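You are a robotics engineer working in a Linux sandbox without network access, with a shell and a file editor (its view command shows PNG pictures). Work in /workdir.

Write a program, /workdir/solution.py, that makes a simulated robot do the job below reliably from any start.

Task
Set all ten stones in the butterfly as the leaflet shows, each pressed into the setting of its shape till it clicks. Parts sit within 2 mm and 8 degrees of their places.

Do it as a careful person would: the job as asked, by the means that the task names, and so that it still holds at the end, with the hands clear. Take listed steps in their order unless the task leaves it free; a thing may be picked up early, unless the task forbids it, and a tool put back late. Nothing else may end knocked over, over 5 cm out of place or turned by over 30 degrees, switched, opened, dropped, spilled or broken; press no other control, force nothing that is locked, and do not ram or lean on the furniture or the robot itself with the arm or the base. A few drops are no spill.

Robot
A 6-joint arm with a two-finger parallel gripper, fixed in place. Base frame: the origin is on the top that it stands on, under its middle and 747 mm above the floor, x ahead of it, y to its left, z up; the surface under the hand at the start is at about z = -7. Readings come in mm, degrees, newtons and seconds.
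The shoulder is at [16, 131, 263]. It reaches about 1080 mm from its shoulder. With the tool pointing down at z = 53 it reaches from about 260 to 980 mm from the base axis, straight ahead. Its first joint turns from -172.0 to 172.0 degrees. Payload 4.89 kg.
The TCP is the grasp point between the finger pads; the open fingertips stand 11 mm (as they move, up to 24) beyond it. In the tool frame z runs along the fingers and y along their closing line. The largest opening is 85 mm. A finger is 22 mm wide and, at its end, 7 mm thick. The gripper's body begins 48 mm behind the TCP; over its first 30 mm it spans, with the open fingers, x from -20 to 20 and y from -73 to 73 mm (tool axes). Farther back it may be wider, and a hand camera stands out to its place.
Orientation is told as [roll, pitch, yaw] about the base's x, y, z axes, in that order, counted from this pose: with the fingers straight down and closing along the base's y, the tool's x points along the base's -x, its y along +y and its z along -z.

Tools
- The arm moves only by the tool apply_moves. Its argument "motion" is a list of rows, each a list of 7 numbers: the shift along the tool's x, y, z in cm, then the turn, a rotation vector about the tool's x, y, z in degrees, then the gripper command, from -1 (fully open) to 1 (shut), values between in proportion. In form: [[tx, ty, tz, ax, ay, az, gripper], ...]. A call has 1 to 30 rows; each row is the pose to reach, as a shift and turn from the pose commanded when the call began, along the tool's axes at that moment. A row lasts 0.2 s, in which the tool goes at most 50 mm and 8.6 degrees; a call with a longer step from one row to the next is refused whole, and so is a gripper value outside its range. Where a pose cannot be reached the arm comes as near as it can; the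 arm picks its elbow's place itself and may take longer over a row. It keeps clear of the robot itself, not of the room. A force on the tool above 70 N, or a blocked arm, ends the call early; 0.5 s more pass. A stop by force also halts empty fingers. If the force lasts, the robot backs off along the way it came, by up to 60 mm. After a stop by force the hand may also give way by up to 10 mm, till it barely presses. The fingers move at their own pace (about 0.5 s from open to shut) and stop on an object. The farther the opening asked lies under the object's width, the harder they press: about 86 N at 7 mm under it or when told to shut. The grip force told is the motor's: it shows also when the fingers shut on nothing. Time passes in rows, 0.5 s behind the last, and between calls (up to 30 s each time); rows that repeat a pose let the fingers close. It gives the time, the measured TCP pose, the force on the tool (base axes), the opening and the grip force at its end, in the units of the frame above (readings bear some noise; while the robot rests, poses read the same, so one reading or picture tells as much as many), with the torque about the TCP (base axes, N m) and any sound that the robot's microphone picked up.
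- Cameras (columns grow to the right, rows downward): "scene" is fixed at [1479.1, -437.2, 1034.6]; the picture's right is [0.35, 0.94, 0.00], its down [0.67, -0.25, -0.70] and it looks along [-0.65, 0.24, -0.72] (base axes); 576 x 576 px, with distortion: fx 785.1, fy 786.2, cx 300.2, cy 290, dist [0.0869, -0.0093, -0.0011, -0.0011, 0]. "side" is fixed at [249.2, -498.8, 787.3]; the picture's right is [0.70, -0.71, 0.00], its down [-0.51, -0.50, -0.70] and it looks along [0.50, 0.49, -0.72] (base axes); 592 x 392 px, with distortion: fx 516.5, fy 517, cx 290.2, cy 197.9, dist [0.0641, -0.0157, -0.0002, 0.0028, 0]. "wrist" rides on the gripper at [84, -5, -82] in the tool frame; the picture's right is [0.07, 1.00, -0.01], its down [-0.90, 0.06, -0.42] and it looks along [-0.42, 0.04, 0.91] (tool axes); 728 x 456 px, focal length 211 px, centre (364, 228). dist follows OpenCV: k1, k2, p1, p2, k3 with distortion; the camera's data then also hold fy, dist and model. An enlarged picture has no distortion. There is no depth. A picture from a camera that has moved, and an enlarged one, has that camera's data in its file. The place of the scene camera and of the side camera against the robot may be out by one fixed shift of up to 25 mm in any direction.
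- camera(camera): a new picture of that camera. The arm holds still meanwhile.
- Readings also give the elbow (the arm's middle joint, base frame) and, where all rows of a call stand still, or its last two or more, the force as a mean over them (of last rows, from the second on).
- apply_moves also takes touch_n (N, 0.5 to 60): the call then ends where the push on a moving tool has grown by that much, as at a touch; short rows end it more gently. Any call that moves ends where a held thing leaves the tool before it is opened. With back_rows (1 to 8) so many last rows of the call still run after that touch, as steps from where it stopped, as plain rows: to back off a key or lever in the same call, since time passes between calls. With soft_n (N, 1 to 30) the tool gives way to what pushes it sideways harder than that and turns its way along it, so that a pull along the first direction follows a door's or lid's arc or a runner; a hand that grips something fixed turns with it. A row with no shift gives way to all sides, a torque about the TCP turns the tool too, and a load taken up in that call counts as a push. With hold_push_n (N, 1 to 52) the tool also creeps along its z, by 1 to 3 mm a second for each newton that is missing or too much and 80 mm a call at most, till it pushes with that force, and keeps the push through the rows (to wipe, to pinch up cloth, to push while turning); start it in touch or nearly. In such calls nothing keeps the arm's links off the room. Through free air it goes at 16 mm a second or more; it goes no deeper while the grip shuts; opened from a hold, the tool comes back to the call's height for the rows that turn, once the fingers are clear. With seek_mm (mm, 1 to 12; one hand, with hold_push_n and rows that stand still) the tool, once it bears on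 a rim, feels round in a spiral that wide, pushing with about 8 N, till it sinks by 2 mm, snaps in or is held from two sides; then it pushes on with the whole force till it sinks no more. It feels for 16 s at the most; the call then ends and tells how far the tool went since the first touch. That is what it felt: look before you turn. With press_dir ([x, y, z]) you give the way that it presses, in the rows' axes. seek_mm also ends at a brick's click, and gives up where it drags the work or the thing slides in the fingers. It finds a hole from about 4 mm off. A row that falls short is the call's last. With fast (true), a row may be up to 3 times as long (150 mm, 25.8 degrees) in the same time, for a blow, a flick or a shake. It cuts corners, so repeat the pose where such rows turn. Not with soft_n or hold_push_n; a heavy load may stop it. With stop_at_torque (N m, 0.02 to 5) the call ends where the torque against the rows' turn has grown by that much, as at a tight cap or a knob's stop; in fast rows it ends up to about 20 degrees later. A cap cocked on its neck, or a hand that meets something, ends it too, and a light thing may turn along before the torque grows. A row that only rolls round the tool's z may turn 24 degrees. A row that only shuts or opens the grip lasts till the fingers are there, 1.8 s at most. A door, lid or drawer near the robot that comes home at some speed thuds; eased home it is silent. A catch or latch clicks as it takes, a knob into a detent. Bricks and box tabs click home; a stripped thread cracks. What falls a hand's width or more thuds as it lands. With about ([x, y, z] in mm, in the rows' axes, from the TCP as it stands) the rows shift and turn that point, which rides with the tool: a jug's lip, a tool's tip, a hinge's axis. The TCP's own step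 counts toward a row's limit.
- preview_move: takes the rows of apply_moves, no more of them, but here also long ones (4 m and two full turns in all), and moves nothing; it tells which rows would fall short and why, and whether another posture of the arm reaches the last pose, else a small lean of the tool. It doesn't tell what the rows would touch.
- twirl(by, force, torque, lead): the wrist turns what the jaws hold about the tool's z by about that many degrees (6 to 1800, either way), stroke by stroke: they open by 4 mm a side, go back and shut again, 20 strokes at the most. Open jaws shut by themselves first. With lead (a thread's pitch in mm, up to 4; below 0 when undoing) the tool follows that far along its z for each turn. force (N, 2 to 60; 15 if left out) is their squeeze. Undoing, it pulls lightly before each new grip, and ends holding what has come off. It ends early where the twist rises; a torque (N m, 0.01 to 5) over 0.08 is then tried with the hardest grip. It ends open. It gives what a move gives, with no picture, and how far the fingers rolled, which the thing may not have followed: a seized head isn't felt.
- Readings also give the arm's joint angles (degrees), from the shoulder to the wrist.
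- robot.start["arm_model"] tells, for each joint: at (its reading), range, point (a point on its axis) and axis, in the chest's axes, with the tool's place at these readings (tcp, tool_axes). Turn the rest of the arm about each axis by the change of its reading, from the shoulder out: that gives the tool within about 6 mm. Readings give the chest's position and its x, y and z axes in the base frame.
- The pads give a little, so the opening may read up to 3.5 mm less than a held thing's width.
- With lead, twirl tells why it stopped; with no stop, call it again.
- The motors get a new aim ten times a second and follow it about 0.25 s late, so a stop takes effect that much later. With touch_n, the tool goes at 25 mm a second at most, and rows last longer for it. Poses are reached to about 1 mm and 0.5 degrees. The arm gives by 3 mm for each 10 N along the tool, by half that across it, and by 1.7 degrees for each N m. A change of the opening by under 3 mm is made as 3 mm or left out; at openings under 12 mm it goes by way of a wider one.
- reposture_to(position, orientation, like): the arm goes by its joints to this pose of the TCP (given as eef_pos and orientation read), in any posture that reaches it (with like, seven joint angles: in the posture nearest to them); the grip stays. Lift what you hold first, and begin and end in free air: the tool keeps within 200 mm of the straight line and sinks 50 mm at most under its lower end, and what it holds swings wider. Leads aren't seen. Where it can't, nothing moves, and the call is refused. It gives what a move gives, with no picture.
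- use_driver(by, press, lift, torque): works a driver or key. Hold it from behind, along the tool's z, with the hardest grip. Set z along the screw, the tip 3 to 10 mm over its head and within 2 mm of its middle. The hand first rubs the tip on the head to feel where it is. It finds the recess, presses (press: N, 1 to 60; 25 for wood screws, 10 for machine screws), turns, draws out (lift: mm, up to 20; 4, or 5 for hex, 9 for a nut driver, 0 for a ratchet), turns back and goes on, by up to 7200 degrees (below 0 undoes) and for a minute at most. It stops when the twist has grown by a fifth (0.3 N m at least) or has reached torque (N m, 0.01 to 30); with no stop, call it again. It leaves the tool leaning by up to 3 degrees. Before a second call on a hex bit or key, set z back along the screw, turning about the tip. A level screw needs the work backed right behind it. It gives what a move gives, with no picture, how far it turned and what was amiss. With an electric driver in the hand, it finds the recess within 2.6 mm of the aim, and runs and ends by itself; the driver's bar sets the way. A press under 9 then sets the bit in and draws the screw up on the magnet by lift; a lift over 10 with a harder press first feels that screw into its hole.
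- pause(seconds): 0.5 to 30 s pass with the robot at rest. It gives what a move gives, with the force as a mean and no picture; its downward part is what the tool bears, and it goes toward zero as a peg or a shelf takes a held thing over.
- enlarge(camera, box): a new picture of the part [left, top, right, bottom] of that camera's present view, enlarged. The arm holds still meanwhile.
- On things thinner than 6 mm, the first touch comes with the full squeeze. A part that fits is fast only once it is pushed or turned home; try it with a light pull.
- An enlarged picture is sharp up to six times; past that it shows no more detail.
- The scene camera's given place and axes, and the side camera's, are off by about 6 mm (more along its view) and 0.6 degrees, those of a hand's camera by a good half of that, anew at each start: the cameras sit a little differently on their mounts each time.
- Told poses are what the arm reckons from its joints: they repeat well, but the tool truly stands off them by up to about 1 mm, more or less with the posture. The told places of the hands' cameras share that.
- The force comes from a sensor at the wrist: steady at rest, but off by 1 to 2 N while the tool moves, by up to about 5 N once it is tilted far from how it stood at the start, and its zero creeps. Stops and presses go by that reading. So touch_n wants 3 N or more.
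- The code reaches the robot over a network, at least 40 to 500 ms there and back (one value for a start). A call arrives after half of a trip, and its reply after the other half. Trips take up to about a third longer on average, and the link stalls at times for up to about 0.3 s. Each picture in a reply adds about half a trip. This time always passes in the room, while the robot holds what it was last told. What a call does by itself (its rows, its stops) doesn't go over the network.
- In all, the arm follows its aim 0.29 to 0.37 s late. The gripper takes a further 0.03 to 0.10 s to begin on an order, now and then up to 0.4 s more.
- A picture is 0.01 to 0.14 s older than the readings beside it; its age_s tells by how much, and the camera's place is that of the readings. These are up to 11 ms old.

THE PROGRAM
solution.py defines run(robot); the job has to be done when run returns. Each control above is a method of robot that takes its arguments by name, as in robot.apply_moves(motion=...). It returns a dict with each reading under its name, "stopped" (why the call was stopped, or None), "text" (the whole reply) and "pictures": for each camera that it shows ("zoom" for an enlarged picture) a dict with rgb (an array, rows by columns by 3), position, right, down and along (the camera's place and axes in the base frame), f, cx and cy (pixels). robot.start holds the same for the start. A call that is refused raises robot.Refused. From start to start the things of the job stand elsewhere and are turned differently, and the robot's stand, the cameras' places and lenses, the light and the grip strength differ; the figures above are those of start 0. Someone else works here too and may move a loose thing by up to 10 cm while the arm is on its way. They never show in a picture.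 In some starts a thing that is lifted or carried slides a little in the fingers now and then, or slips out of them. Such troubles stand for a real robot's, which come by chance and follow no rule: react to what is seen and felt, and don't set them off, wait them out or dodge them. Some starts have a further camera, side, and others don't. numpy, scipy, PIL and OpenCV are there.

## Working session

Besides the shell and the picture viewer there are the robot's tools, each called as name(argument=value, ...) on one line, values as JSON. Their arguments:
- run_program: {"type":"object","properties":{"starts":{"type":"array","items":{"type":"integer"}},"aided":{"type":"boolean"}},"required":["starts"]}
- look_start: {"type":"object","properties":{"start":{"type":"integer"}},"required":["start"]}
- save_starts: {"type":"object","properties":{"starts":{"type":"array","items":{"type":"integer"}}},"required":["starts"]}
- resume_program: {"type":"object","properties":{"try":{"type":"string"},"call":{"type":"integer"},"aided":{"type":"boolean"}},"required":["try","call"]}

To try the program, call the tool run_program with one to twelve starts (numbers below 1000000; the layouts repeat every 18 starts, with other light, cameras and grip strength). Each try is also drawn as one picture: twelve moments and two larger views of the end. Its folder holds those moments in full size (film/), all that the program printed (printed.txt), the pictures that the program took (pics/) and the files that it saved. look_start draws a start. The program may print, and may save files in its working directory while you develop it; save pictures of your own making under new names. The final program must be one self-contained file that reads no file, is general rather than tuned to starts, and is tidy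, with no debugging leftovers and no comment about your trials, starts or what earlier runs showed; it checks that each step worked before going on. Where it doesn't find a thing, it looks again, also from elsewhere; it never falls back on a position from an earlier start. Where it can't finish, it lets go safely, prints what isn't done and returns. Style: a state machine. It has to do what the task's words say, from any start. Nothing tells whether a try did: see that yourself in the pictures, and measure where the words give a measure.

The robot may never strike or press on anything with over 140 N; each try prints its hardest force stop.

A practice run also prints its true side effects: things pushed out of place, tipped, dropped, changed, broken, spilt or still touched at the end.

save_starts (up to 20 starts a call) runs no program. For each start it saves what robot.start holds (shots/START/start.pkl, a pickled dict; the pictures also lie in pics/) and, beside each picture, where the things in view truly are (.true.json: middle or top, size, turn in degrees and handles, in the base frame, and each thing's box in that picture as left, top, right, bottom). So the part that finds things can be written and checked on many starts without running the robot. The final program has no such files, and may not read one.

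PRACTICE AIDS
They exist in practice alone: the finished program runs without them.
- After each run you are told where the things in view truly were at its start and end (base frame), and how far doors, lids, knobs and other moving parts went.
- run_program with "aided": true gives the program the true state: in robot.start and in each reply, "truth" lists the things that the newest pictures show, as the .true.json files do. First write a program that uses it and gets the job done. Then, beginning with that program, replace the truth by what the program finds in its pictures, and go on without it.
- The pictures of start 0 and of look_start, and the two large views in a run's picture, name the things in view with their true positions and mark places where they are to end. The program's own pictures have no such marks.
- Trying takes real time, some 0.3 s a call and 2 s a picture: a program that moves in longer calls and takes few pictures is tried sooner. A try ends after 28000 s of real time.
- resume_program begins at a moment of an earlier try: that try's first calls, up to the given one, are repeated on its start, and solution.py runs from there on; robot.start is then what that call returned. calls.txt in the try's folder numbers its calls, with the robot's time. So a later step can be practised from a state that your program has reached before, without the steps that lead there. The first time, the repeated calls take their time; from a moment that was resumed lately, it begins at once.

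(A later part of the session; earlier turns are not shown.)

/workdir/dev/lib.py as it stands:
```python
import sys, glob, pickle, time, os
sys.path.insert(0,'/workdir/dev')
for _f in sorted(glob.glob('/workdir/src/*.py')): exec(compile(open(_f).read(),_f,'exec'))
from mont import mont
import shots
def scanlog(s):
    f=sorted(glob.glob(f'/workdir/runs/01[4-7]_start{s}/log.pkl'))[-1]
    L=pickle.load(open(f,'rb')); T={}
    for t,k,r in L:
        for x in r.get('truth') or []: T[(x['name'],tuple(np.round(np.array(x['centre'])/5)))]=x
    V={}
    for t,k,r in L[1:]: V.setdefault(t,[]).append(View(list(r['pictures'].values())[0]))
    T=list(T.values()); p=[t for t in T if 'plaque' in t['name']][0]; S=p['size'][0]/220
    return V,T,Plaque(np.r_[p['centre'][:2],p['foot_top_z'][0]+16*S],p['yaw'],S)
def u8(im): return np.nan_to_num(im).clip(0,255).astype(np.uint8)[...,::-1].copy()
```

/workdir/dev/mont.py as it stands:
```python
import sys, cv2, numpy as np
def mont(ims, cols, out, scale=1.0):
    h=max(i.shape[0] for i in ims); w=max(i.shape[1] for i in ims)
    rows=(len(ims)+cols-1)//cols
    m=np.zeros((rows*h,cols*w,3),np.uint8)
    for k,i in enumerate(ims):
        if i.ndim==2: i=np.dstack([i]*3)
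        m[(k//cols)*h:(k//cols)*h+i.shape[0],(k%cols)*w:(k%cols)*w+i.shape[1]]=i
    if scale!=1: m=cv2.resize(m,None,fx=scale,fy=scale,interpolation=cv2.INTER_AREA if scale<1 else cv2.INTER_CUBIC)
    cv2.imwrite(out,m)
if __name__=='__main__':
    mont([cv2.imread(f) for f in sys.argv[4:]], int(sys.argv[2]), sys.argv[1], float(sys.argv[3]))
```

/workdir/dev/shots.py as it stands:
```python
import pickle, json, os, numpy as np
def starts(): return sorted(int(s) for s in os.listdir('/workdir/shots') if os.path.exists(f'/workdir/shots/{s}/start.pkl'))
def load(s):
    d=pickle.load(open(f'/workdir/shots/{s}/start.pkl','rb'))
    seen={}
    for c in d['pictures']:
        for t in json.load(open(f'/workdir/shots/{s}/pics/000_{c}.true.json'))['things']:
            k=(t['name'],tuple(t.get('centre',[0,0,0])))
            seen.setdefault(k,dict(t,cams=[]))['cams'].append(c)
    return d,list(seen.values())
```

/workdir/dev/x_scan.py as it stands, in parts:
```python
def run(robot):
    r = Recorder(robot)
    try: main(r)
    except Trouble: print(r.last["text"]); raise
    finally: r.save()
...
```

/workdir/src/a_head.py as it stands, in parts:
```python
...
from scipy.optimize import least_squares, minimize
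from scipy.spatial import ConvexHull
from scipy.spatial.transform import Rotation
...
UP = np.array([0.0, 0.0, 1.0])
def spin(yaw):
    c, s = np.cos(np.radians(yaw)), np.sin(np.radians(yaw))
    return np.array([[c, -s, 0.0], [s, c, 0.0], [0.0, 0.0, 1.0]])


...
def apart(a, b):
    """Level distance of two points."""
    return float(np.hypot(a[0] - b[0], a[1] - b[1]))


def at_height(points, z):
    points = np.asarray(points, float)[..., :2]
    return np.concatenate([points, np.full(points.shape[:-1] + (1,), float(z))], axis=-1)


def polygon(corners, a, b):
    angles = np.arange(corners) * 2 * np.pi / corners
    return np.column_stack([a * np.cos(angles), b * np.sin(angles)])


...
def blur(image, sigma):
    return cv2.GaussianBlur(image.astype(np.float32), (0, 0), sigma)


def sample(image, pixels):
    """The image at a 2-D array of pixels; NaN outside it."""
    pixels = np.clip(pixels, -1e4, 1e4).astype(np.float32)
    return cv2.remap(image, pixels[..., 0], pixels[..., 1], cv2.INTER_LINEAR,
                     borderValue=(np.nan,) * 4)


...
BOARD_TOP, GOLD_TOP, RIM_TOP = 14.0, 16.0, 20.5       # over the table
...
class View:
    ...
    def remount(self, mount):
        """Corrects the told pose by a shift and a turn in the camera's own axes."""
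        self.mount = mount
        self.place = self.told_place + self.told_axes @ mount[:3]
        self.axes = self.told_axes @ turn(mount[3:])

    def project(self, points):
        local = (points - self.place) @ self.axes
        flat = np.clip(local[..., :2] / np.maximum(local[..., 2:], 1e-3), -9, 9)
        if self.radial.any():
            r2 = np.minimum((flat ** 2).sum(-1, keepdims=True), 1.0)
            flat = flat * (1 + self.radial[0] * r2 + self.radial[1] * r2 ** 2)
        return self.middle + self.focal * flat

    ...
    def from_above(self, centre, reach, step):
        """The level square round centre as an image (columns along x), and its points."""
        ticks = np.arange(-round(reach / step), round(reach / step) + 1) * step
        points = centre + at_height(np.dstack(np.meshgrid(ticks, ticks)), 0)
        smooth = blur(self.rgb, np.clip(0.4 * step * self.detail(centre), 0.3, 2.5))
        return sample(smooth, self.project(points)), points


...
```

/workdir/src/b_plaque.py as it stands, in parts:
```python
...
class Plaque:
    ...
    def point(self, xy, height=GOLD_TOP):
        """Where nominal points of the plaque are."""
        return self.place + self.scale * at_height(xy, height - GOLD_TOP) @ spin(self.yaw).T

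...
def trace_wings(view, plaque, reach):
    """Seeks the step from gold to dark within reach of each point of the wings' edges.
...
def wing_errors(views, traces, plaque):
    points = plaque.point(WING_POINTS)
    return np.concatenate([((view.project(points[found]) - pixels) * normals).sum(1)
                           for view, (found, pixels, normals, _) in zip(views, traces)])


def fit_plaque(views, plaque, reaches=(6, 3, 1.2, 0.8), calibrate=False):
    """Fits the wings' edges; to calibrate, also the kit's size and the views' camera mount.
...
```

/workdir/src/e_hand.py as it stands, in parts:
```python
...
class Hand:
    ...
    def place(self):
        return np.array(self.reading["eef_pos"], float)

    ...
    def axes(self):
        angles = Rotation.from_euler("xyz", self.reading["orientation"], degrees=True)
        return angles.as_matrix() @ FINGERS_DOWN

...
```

View /workdir/dev/m1.png

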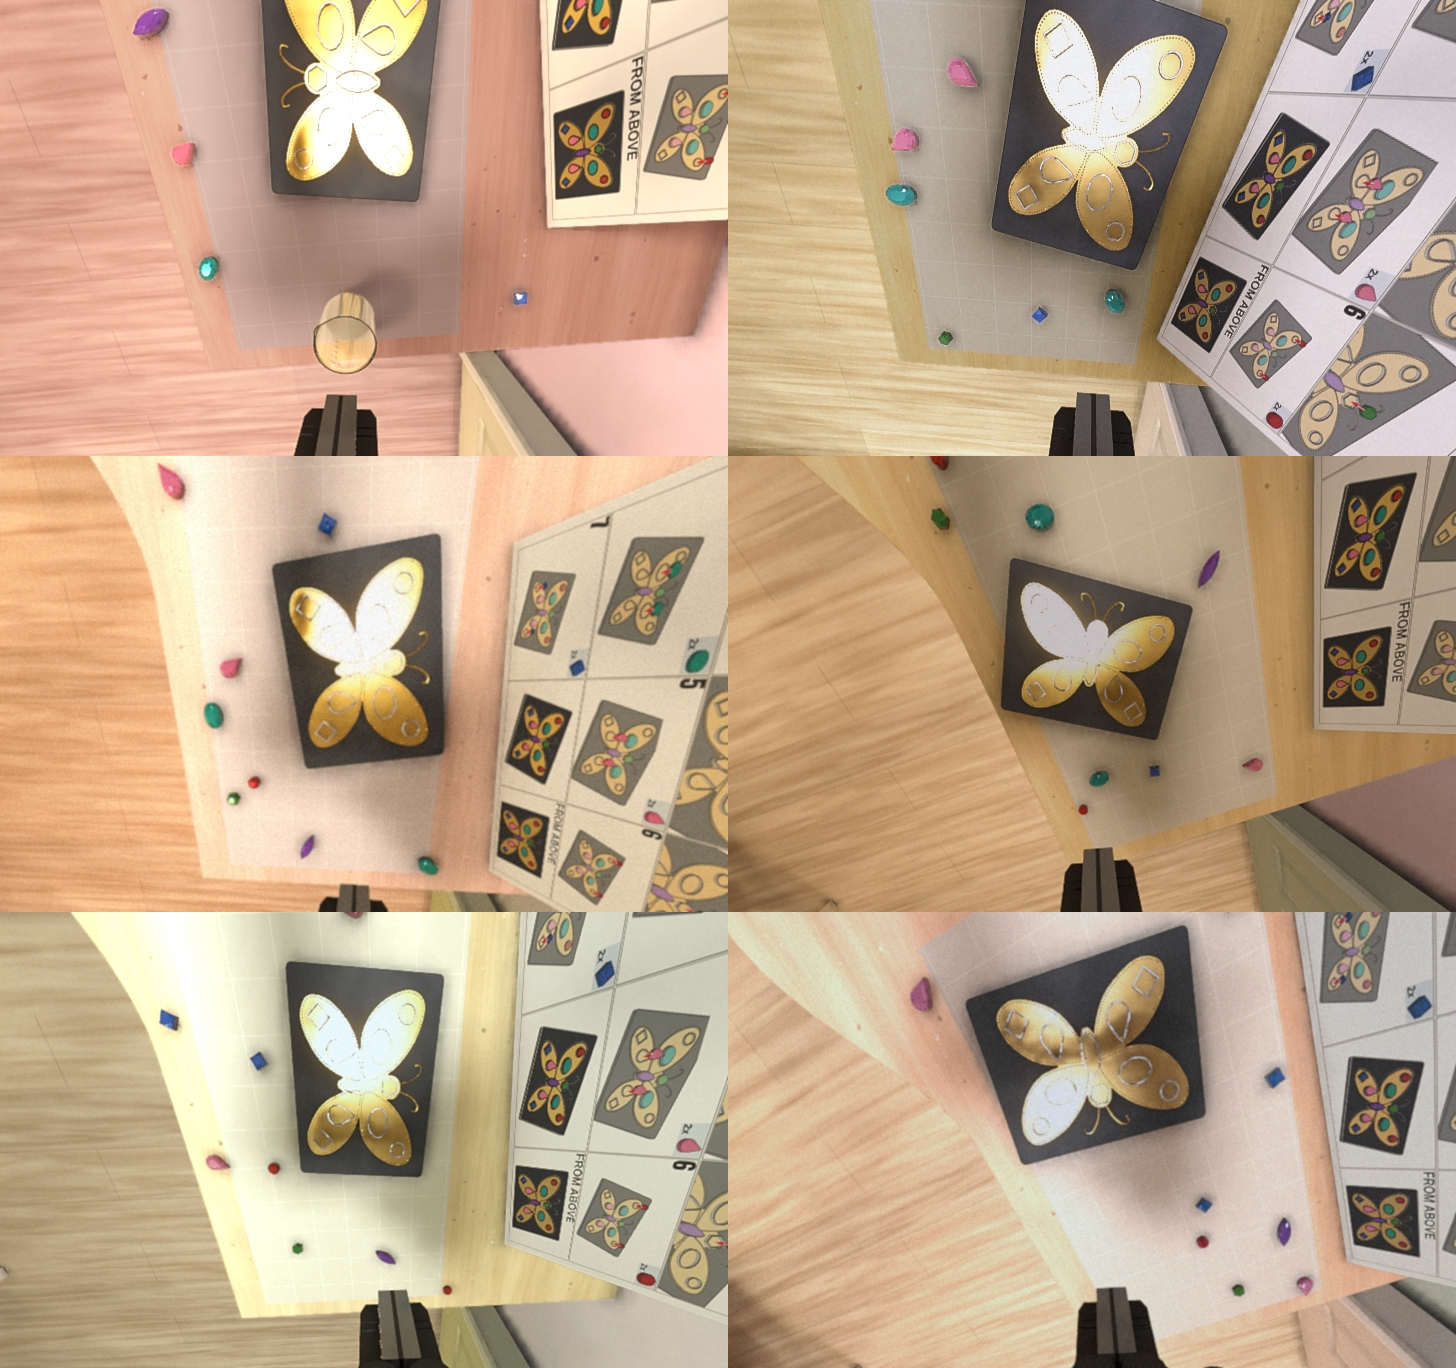

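```bash
cd /workdir && cat > src/d_room.py <<'EOF'
# ---------------------------------------------------------------- seeing what stands in the way

def texture(view):
    """The picture's fine pattern, whatever its exposure."""
    light = np.log(view.rgb + 25)
    return blur(light, 0.9) - blur(light, 3.0)


def level_map(view, z):
    """The homography from a level plane to the picture."""
    lens = np.array([[view.focal[0], 0, view.middle[0]], [0, view.focal[1], view.middle[1]],
                     [0, 0, 1]])
    return lens @ view.axes.T @ np.column_stack([[1, 0, 0], [0, 1, 0], z * UP - view.place])


def raised_points(views, table):
    """Points higher than the plaque, by stereo between the first view and the others."""
    first, size = views[0], tuple(views[0].size.tolist())
    patterns = [texture(view) for view in views]
    levels = first.place[2] - (first.place[2] - table) / np.arange(0.01, 3.2, 0.03)
    costs = []
    for z in levels:
        to_plane = np.linalg.inv(level_map(first, z))
        misfits = []
        for view, pattern in zip(views[1:], patterns[1:]):
            warped = cv2.warpPerspective(pattern, level_map(view, z) @ to_plane, size,
                                         flags=cv2.INTER_LINEAR | cv2.WARP_INVERSE_MAP)
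            gap = cv2.transform(cv2.absdiff(warped, patterns[0]), np.ones((1, 3)))
            misfits.append(cv2.blur(gap, (9, 9))[1::3, 1::3])
        costs.append(np.mean(misfits, axis=0))
    costs = np.array(costs)
    best, least = costs.argmin(0), costs.min(0)
    elsewhere = np.abs(np.arange(len(levels))[:, None, None] - best) > 3
    rival = np.where(elsewhere | (levels < table + 20)[:, None, None], costs, np.inf).min(0)
    rows, columns = np.nonzero((least < 0.8 * rival) & (rival - least > 0.01))
    rays = np.column_stack([(np.column_stack([columns, rows]) * 3 + 1 - first.middle) / first.focal,
                            np.ones(len(rows))]) @ first.axes.T
    heights = levels[best[rows, columns]]
    points = first.place + rays * ((heights - first.place[2]) / rays[:, 2])[:, None]
    company = KDTree(points).query_ball_point(points, 12.0, return_length=True)
    return points[company >= 6]


EOF
sed -i 's/from scipy.spatial import ConvexHull/from scipy.spatial import ConvexHull, KDTree/' src/a_head.py
cd dev && cat > t_depth.py <<'EOF'
from lib import *
o=[]; out={}
for s in map(int,sys.argv[1:]):
    V,T,P=scanlog(s); t=time.time()
    pts=[raised_points(V['st%d'%k],P.table) for k in range(5)]; out[s]=pts; pts=np.vstack(pts)
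    im=np.zeros((480,480,3),np.uint8); f=lambda p:tuple(np.round((np.array(p[:2])-P.place[:2])/2.2*[1,-1]+240).astype(int).tolist())
    for p in pts[np.argsort(pts[:,2])]:
        c=cv2.applyColorMap(np.uint8([[np.clip((p[2]-P.table)*1.4,0,255)]]),cv2.COLORMAP_JET)[0,0]; cv2.circle(im,f(p),1,c.tolist(),-1)
    for x in T:
        c=np.array(x['centre'])+at_height(np.array(x['size'][:2])/2*[(1,1),(-1,1),(-1,-1),(1,-1)],0)@spin(x['yaw']).T
        cv2.polylines(im,[np.array([f(p) for p in c])],True,(255,255,255))
    cv2.putText(im,str(s),(5,470),0,.7,(255,255,255)); o.append(im); print(s,len(pts),round(time.time()-t,1))
    pickle.dump(out[s],open(f'pts{s}.pkl','wb'))
mont(o,3,'m1.png')
EOF
python3 t_depth.py 23 22 27 29 35 34 25 28 21
```

```text
Still running in the background as job /tmp/bash_jobs.1000/95026029b8e8 (pid 3533).
```

View /workdir/dev/m1.png

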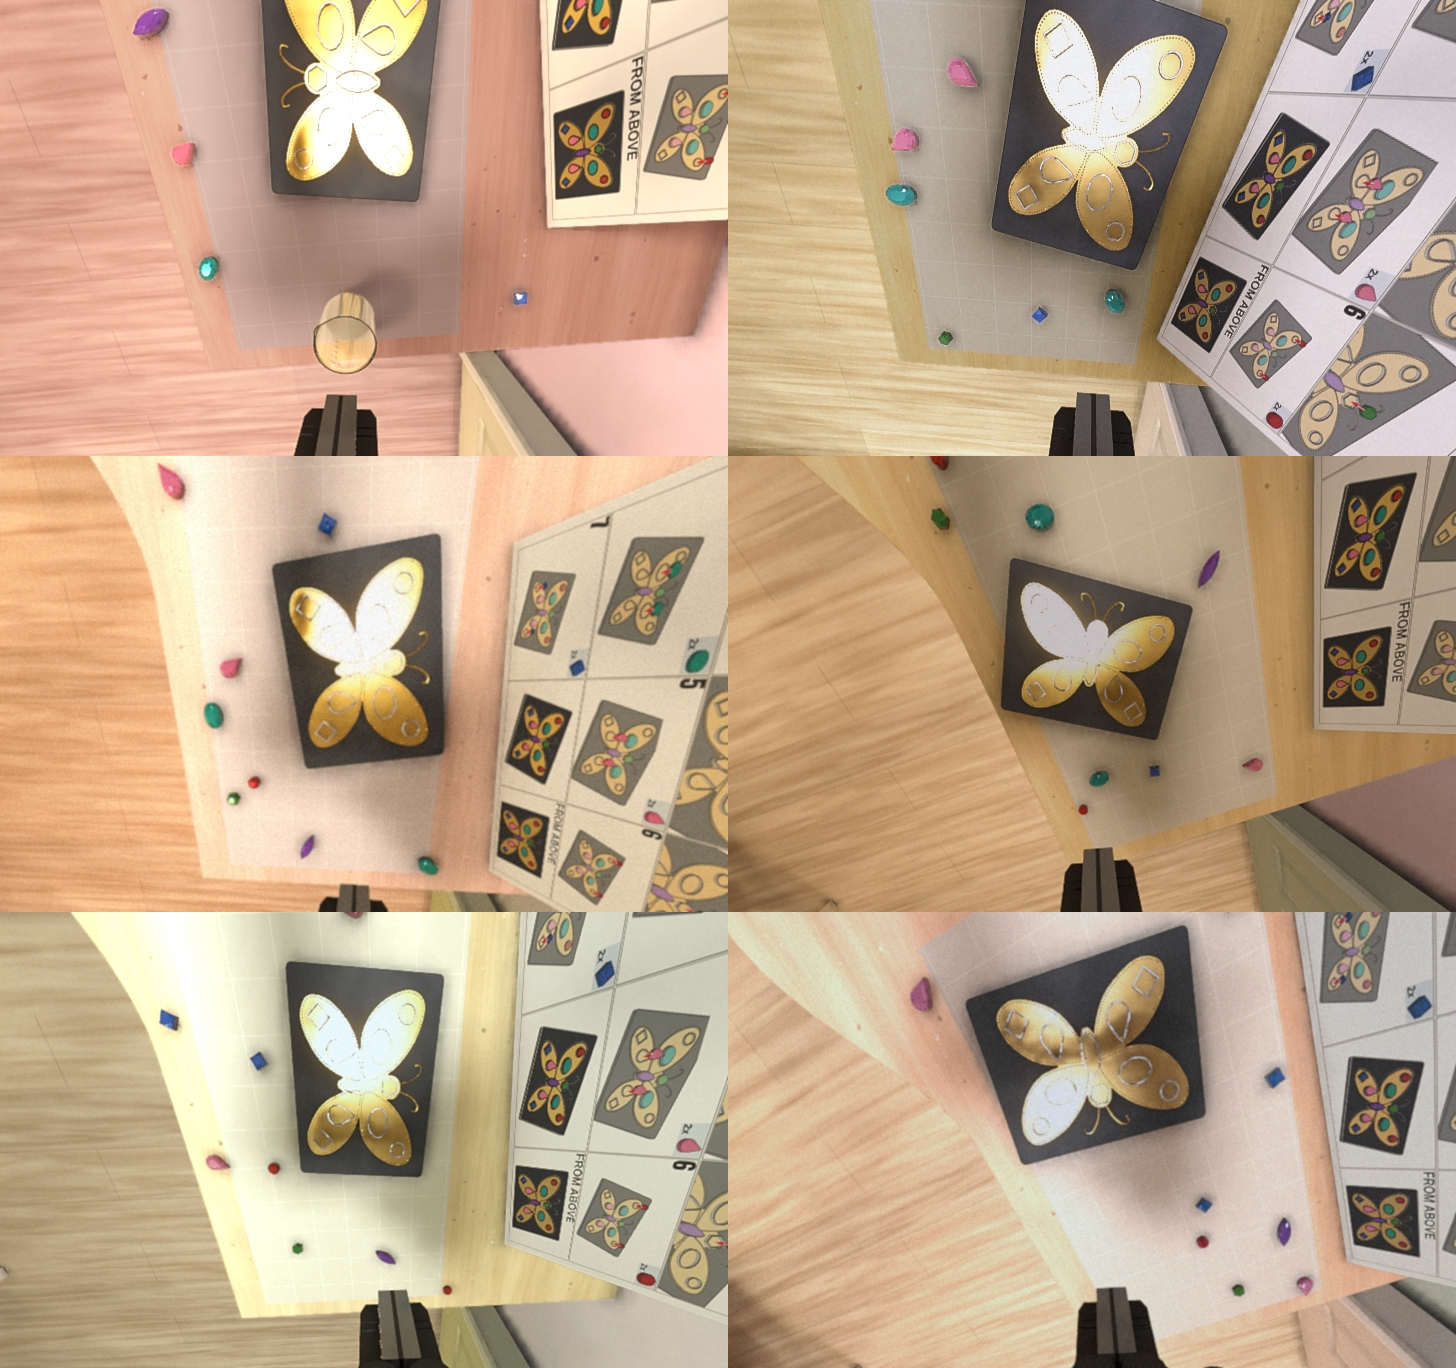

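```bash
cd /workdir/dev; ls -la --time-style=full-iso pts*.pkl; kill -- -$(cat /tmp/bash_jobs.1000/95026029b8e8/pid); sleep 1; top -bn1 | head -12; python3 -c "
import cv2,numpy as np,time
print(cv2.__version__,cv2.getNumThreads())
H=np.array([[1,.01,3],[0,1,4],[1e-5,0,1.]])
for nt in (cv2.getNumThreads(),1):
  cv2.setNumThreads(nt)
  for dt,ch in ((np.float32,3),(np.float32,1),(np.uint8,3),(np.uint8,4),(np.uint8,1)):
    a=(np.random.rand(456,728,ch)*255).astype(dt); r=[]
    for f in (lambda:cv2.warpPerspective(a,H,(728,456)),lambda:cv2.absdiff(a,a),lambda:cv2.transform(a,np.ones((1,ch))),lambda:cv2.blur(a,(9,9)),lambda:cv2.GaussianBlur(a,(0,0),3)):
        t=time.time(); [f() for i in range(10)]; r.append(round((time.time()-t)*100,1))
    print(nt,dt.__name__,ch,r)
"
```

```text
-rw-r--r-- 1 agent agent 1016195 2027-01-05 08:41:16.911575315 +0000 pts21.pkl
-rw-r--r-- 1 agent agent 1290347 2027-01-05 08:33:54.902618401 +0000 pts22.pkl
-rw-r--r-- 1 agent agent  687962 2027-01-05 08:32:21.301238060 +0000 pts23.pkl
-rw-r--r-- 1 agent agent 1110059 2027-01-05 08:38:51.806048384 +0000 pts25.pkl
-rw-r--r-- 1 agent agent  793043 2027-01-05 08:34:56.756338304 +0000 pts27.pkl
-rw-r--r-- 1 agent agent 1022099 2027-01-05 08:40:05.566323518 +0000 pts28.pkl
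-rw-r--r-- 1 agent agent  680522 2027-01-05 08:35:53.436520066 +0000 pts29.pkl
-rw-r--r-- 1 agent agent  431296 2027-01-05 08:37:27.727667016 +0000 pts34.pkl
-rw-r--r-- 1 agent agent  718826 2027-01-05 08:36:50.745537140 +0000 pts35.pkl
top - 08:41:18 up  1:47,  0 users,  load average: 1.07, 0.96, 0.60
Tasks: 86 total, 1 running, 85 sleep, 0 d-sleep, 0 stopped, 0 zombie
%Cpu(s):  0.0 us,  2.4 sy,  0.0 ni, 97.6 id,  0.0 wa,  0.0 hi,  0.0 si,  0.0 st 
MiB Mem :   3983.7 total,   3518.0 free,    323.3 used,    367.8 buff/cache     
MiB Swap:      0.0 total,      0.0 free,      0.0 used.   3660.4 avail Mem 

  PID USER      PR  NI    VIRT    RES    SHR S  %CPU  %MEM     TIME+ COMMAND
    1 root      10 -10   65432  13308  10060 S   0.0   0.3   0:20.74 process_a+
    2 root      20   0       0      0      0 S   0.0   0.0   0:00.00 kthreadd
    3 root      20   0       0      0      0 S   0.0   0.0   0:00.00 pool_work+
    4 root       0 -20       0      0      0 I   0.0   0.0   0:00.00 kworker/R+
    5 root       0 -20       0      0      0 I   0.0   0.0   0:00.00 kworker/R+
4.12.0 2
2 float32 3 [3.1, 0.7, 0.2, 1.5, 3.4]
2 float32 1 [1.1, 0.0, 0.0, 0.3, 0.9]
2 uint8 3 [1.1, 0.0, 1.3, 0.5, 1.8]
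2 uint8 4 [0.9, 0.0, 0.8, 0.5, 1.2]
2 uint8 1 [0.9, 0.0, 0.0, 0.2, 0.4]
1 float32 3 [2.8, 0.7, 0.2, 1.4, 3.3]
1 float32 1 [1.6, 0.0, 0.0, 0.3, 0.9]
1 uint8 3 [1.7, 0.0, 1.3, 0.4, 1.7]
1 uint8 4 [1.5, 0.0, 0.8, 0.5, 2.4]
1 uint8 1 [1.4, 0.0, 0.0, 0.2, 0.8]bash: kill: (-3533) - No such process
```

View /workdir/dev/m1.png

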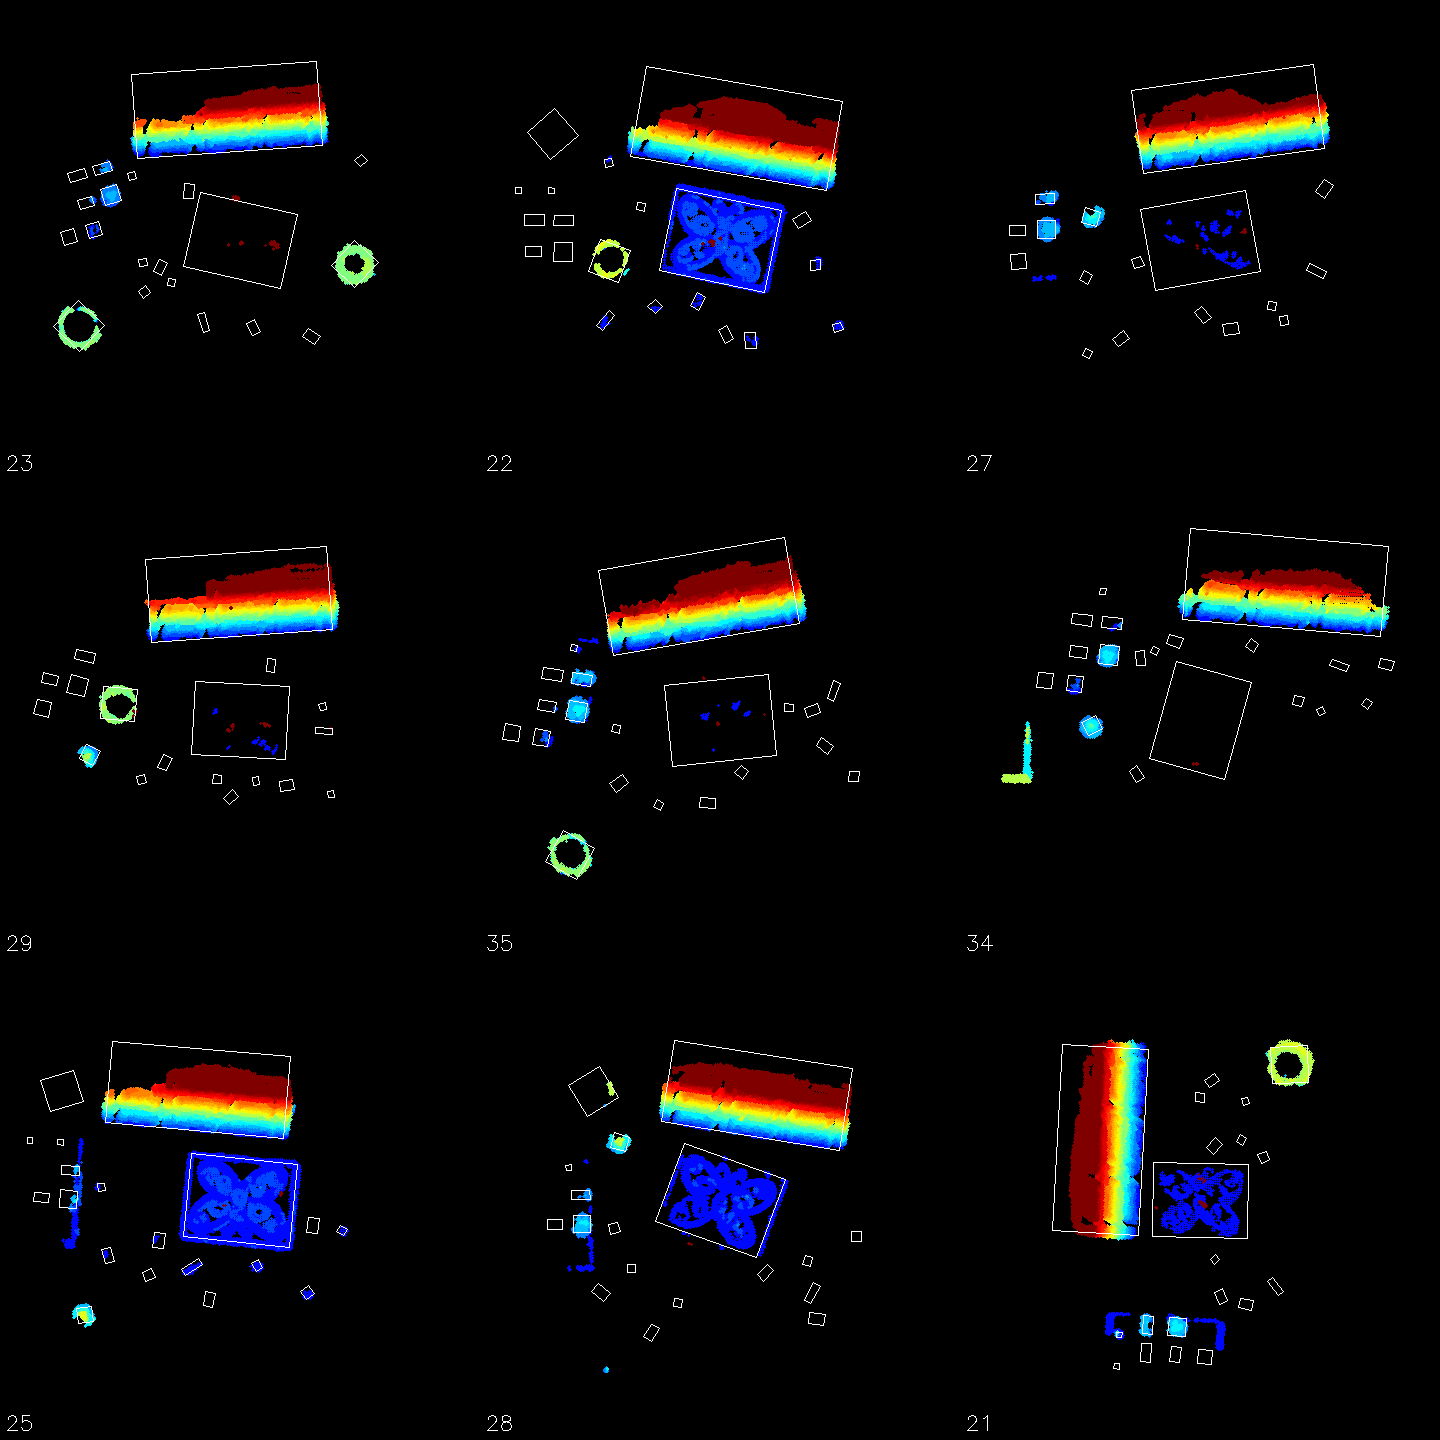

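```bash
cd /workdir/dev; timeout 200 python3 -c "
from lib import *
import cProfile,pstats
t=time.time();V,T,P=scanlog(23);print(time.time()-t)
cProfile.run('raised_points(V[\"st0\"],P.table)','prof'); pstats.Stats('prof').sort_stats('tottime').print_stats(6)
print(os.times())
" | tail -16
```

```text
         15731 function calls in 1.171 seconds

   Ordered by: internal time
   List reduced from 74 to 6 due to restriction <6>

   ncalls  tottime  percall  cumtime  percall filename:lineno(function)
      428    0.674    0.002    0.674    0.002 {warpPerspective}
      428    0.154    0.000    0.154    0.000 {blur}
      428    0.108    0.000    0.108    0.000 {absdiff}
        1    0.074    0.074    1.169    1.169 /workdir/src/d_room.py:16(raised_points)
      428    0.073    0.000    0.073    0.000 {transform}
       10    0.023    0.002    0.023    0.002 {GaussianBlur}


posix.times_result(user=1.94, system=0.34, children_user=0.0, children_system=0.0, elapsed=17186030.12)
```

```bash
cd /workdir/dev; cat > t_cal.py <<'EOF'
from lib import *
for s in map(int,sys.argv[1:]):
    V,T,P=scanlog(s); vs=[V['st%d'%k][j] for k in range(5) for j in (0,1,3)]+V['tile0']+V['plq']
    p,sh=fit_plaque(vs,P,(8,4,2,1.5),True)
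    t=[t for t in T if 'plaque' in t['name']][0]
    print(s,t['size'],'S %.3f %.3f'%(P.scale,p.scale),(p.place-P.place).round(1),vs[0].mount.round(2),round(sh,2),vs[0].focal[0].round())
    tr=[trace_wings(v,p,1.5) for v in vs]; F=[v.focal.copy() for v in vs]; m=vs[0].mount; lv=vs[0].told_axes[:2]
    def res(x):
        for v,f in zip(vs,F): v.focal=f*(1+x[10]/100); v.remount(m+np.r_[x[5:7]@lv,x[7:10]]); v.radial=np.array([x[11]/100,0])
        return np.r_[wing_errors(vs,tr,Plaque(p.place+x[:3],p.yaw+x[3],p.scale+x[4]/100)),x*.03]
    r=least_squares(res,np.zeros(12),loss='soft_l1',f_scale=.3); print('     ',r.x.round(2),np.median(np.abs(res(np.zeros(12)))).round(3),np.median(np.abs(r.fun)).round(3))
EOF
timeout 500 python3 t_cal.py 18 22 23 25 28 21 29
```

```text
18 [222.0, 172.0, 21.0] S 1.009 1.018 [ 0.7 -0.6 -4.7] [-3.28 -2.1  -1.22  0.28  0.64 -0.06] 0.96 312.0
      [-1.76 -0.16 -2.95 -0.03 -0.08 -6.05  0.17 -0.33  0.06  0.03  1.19 -0.13] 0.241 0.232
22 [236.0, 183.0, 22.0] S 1.073 1.078 [ 0.8  1.  10.7] [-4.85 -1.36 -0.44 -0.09  0.07  0.19] 1.0 348.0
      [-0.13 -0.01  0.01  0.   -0.01 -0.36  0.   -0.02 -0.    0.    0.05 -0.04] 0.127 0.127
23 [218.0, 168.0, 20.0] S 0.991 0.995 [ 0.6 -0.1 -3.9] [-0.31  0.88  0.39  0.07  0.04  0.12] 0.99 340.0
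      [-0.76  0.12 -0.21 -0.   -0.04 -2.24  0.48 -0.16 -0.01  0.    0.3  -0.23] 0.193 0.189
25 [235.0, 182.0, 22.0] S 1.068 1.071 [-0.4  0.3  9.7] [ 0.4   2.42  0.99  0.11  0.2  -0.07] 0.99 320.0
      [-0.1   0.03 -0.21  0.   -0.01 -0.32 -0.   -0.02  0.   -0.    0.08 -0.01] 0.129 0.13
28 [236.0, 182.0, 22.0] S 1.073 1.074 [-0.8  0.6  5. ] [ 2.73 -1.03 -0.45  0.05 -0.24  0.22] 0.99 338.0
      [-0.41 -0.1   1.68 -0.   -0.01 -0.42 -0.26 -0.09  0.02  0.01 -0.26 -0.33] 0.147 0.144
21 [209.0, 162.0, 20.0] S 0.950 0.956 [-0.4 -0.   3.7] [-3.04  0.73  0.57  0.11  0.23 -0.14] 1.0 319.0
      [ 0.05  0.25 -0.33  0.    0.02  0.08  0.5   0.05  0.   -0.    0.01  0.09] 0.147 0.145
29 [208.0, 161.0, 19.0] S 0.945 0.949 [-1.3 -0.1  0.1] [-0.15  0.42  0.18 -0.05  0.62 -0.1 ] 1.0 331.0
      [-0.37  0.02  0.25 -0.   -0.01 -1.03  0.26 -0.09 -0.01 -0.    0.07 -0.17] 0.161 0.158
```

```bash
cd /workdir/dev; cat > t_col.py <<'EOF'
from lib import *
D={}; crops=[]
for s in range(18,36):
    V,T,P=scanlog(s); vs=[V['st%d'%k][j] for k in range(5) for j in (0,1)]+V['plq']
    p,sh=fit_plaque(vs,P,(8,4,2,1.5),True); m=vs[0].mount+np.r_[vs[0].told_axes[2]*(P.place[2]-p.place[2]),0,0,0]
    for k in V:
        for v in V[k]: v.remount(m)
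    p=replace(p,place=at_height(p.place,P.place[2]))
    B=p.point([(x,y) for x in (-102,102) for y in range(-70,71,10)]+[(x,y) for y in (-79,77) for x in range(-90,91,10)],BOARD_TOP)
    wb=[]; rows=[]
    for k in range(5):
        v=V['st%d'%k][0]; c=np.nanmedian(sample(blur(v.rgb,1),v.project(B)[None])[0],0); wb.append(c)
        for t in T:
            if 'stone' in t['name']:
                q=at_height(t['centre'],P.table+10)+at_height(np.r_[polygon(12,4.5,4.5),polygon(6,2,2)],0)
                c=sample(v.rgb,v.project(q)[None])[0]
                if np.isfinite(c).all(): rows.append((t['name'].split()[0],np.median(c,0),k))
    wb=np.array(wb); print(s,wb[0].round(),np.log(wb[:,0]/wb[:,1]).round(2),np.log(wb[:,2]/wb[:,1]).round(2))
    D[s]=(m,p,wb,rows)
    for t in sorted([t for t in T if 'stone' in t['name']],key=lambda t:t['name'])[:10]:
        c=at_height(t['centre'],P.table+9); best=None
        for k in range(5):
            for v in V['tile%d'%k]:
                if (np.abs(v.project(c)-v.size/2)<v.size/2-45).all() and (best is None or apart(v.place,c)<apart(best.place,c)): best=v
        crops.append(u8(best.from_above(c,24,.6)[0]) if best else np.zeros((81,81,3),np.uint8))
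pickle.dump(D,open('col.pkl','wb'))
mont([crops[s*10+j] for j in range(10) for s in range(18)],18,'m1.png')
EOF
timeout 550 python3 t_col.py 2>&1 | grep -v Warn
```

```text
18 [64. 58. 51.] [0.09 0.07 0.03 0.06 0.08] [-0.13 -0.12 -0.12 -0.17 -0.13]
19 [54. 56. 51.] [-0.03 -0.05 -0.06 -0.05 -0.04] [-0.09 -0.07 -0.06 -0.09 -0.09]
20 [61. 61. 62.] [ 0.01  0.02 -0.02 -0.    0.01] [0.02 0.02 0.06 0.04 0.03]
21 [65. 60. 60.] [0.08 0.05 0.03 0.04 0.06] [-0.01 -0.02  0.01  0.   -0.01]
22 [63. 60. 64.] [0.05 0.04 0.02 0.02 0.05] [0.05 0.09 0.13 0.12 0.08]
23 [92. 81. 76.] [0.12 0.09 0.07 0.08 0.1 ] [-0.06 -0.08 -0.04 -0.04 -0.06]
24 [72. 72. 67.] [ 0.01 -0.   -0.02 -0.01 -0.  ] [-0.07 -0.07 -0.05 -0.06 -0.07]
25 [62. 59. 57.] [ 0.04  0.03 -0.01  0.02  0.02] [-0.05 -0.01  0.02  0.01 -0.01]
26 [71. 64. 63.] [0.09 0.08 0.07 0.06 0.09] [-0.02  0.01  0.03  0.02 -0.01]
27 [68. 63. 56.] [0.09 0.08 0.04 0.05 0.08] [-0.11 -0.08 -0.05 -0.06 -0.08]
28 [76. 72. 63.] [0.05 0.05 0.04 0.04 0.05] [-0.13 -0.11 -0.12 -0.12 -0.15]
29 [68. 57. 44.] [0.18 0.18 0.14 0.14 0.15] [-0.25 -0.22 -0.19 -0.2  -0.23]
30 [71. 63. 52.] [0.11 0.09 0.07 0.08 0.09] [-0.19 -0.17 -0.16 -0.17 -0.18]
31 [51. 45. 40.] [0.13 0.1  0.08 0.09 0.11] [-0.11 -0.07 -0.05 -0.06 -0.08]
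32 [62. 54. 50.] [0.14 0.12 0.09 0.09 0.12] [-0.07 -0.03  0.01 -0.01 -0.02]
33 [65. 63. 59.] [ 0.03 -0.02 -0.03 -0.02  0.  ] [-0.05 -0.03 -0.01 -0.02 -0.02]
34 [58. 57. 59.] [ 0.01 -0.01 -0.01 -0.01  0.01] [0.04 0.07 0.06 0.06 0.06]
35 [76. 68. 64.] [0.1  0.08 0.05 0.07 0.07] [-0.06 -0.05 -0.03 -0.04 -0.03]
```

View /workdir/dev/m1.png

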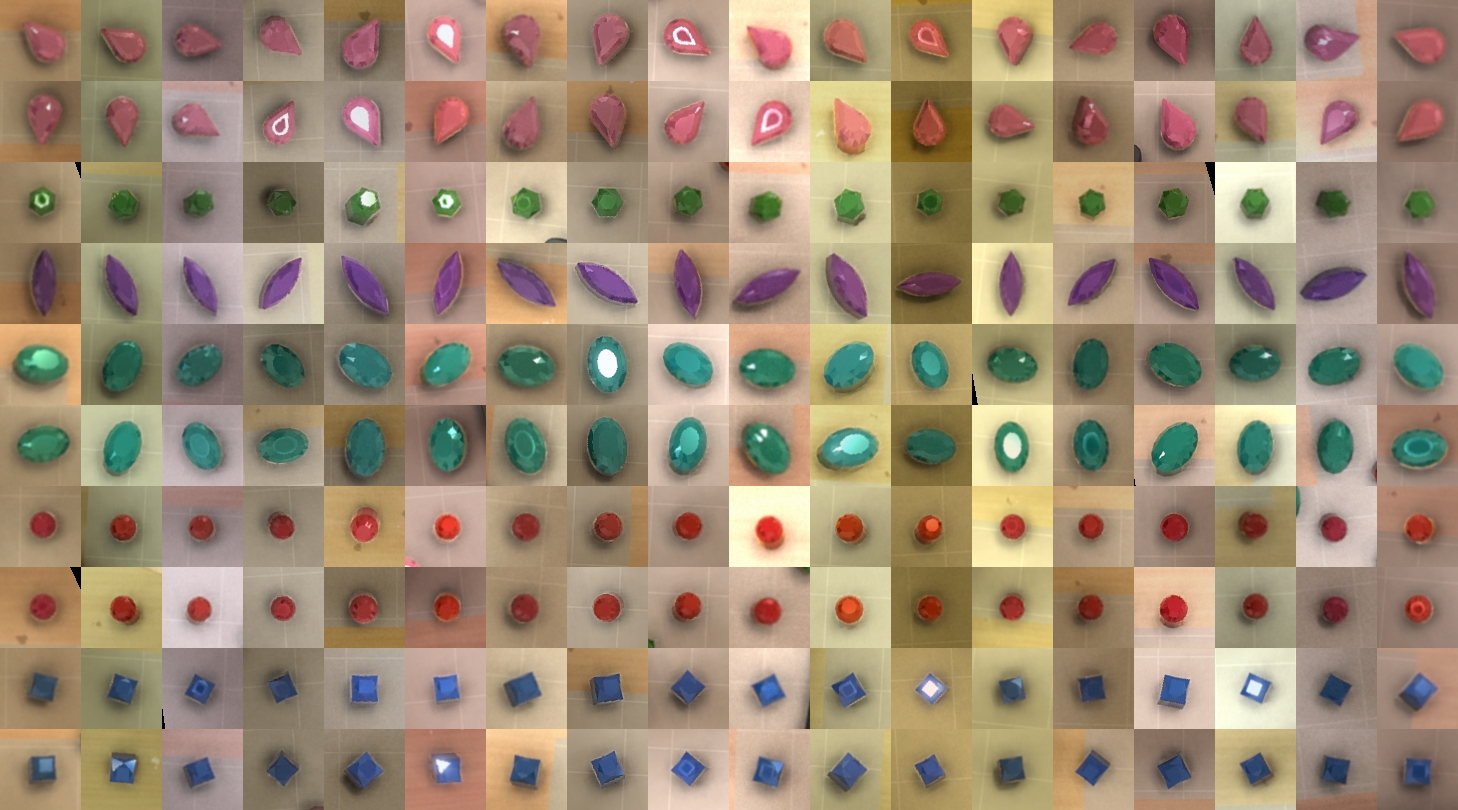

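```bash
cd /workdir/dev; python3 -c "
from lib import *
D=pickle.load(open('col.pkl','rb'))
ch=lambda c:np.log((c[...,[0,2]]+12)/(c[...,1:2]+12))
im=np.zeros((700,900,3),np.uint8)
for n in ('long','hexagon','oval','drop','round','square'):
  for norm in (0,1):
    X=[]
    for s,(m,p,wb,rows) in D.items():
        w=np.median(wb,0); w=w/w[1]
        for a,c,k in rows:
            if a==n:
                X.append(ch(c/w**norm))
                if norm: cv2.circle(im,(int(400+X[-1][0]*300),int(350-X[-1][1]*300)),2,(c[::-1]*1.3).clip(0,255).tolist(),-1)
    X=np.array(X); print(n,norm,len(X),np.percentile(X,[2,10,50,90,98],axis=0).T.round(2).tolist())
cv2.line(im,(400,0),(400,700),(90,90,90)); cv2.line(im,(0,350),(900,350),(90,90,90))
cv2.imwrite('m1.png',im)
"
```

```text
long 0 70 [[0.09, 0.35, 0.47, 0.57, 0.62], [0.08, 0.34, 0.52, 0.68, 0.69]]
long 1 70 [[0.07, 0.32, 0.41, 0.51, 0.52], [0.13, 0.45, 0.55, 0.67, 0.73]]
hexagon 0 76 [[-0.58, -0.5, -0.42, -0.1, 0.11], [-0.88, -0.82, -0.66, -0.19, -0.11]]
hexagon 1 76 [[-0.59, -0.56, -0.45, -0.13, 0.1], [-0.88, -0.76, -0.63, -0.19, -0.08]]
oval 0 117 [[-1.09, -1.01, -0.79, -0.53, 0.1], [-0.3, -0.25, -0.12, -0.02, 0.01]]
oval 1 117 [[-1.12, -1.04, -0.82, -0.59, 0.04], [-0.21, -0.19, -0.11, 0.04, 0.09]]
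drop 0 132 [[0.07, 0.21, 0.51, 0.65, 0.69], [-0.23, -0.1, 0.08, 0.2, 0.25]]
drop 1 132 [[0.03, 0.18, 0.48, 0.57, 0.62], [-0.1, 0.02, 0.12, 0.19, 0.21]]
round 0 108 [[0.2, 0.76, 0.97, 1.16, 1.32], [-0.89, -0.65, -0.16, 0.06, 0.15]]
round 1 108 [[0.15, 0.72, 0.94, 1.13, 1.24], [-0.78, -0.54, -0.14, 0.07, 0.16]]
square 0 127 [[-0.46, -0.37, -0.28, -0.15, 0.11], [-0.0, 0.18, 0.39, 0.48, 0.54]]
square 1 127 [[-0.49, -0.39, -0.32, -0.22, 0.08], [-0.04, 0.29, 0.41, 0.52, 0.58]]
```

View /workdir/dev/m1.png

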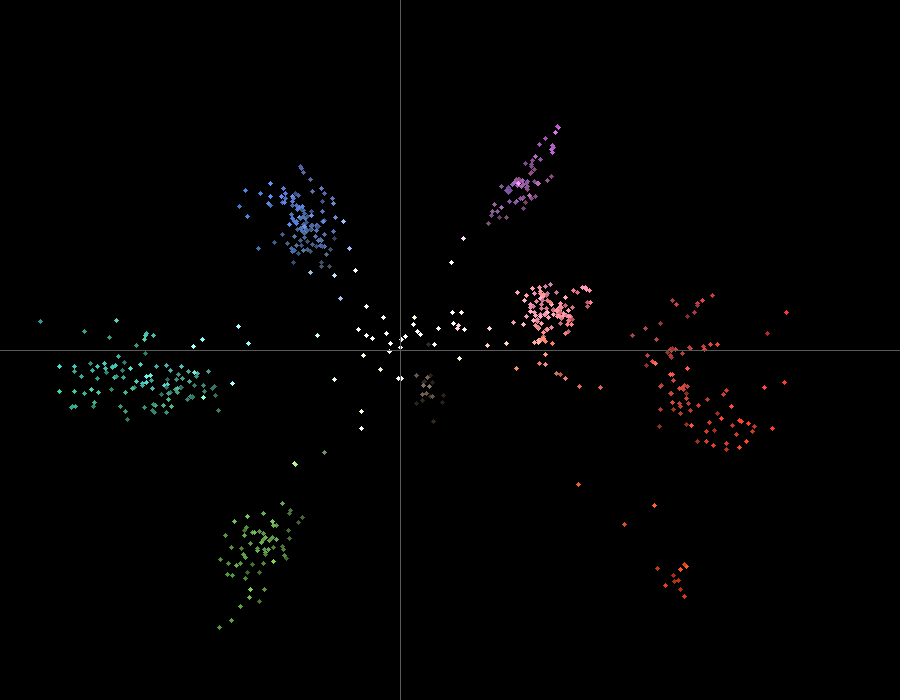

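```bash
cd /workdir/dev; python3 -c "
from lib import *
L=pickle.load(open('../runs/013_start0/log.pkl','rb'))
o=[]
for suf in ('_closed','_hover','_in'):
    ims=[r['pictures']['zoom']['rgb'][70:370,240:520,::-1] for t,k,r in L if t.endswith(suf)]
    o+=[ims[i] for i in (1,2,4,6,8)]
mont(o,5,'m1.png')
"
```

```text
(no output)
```

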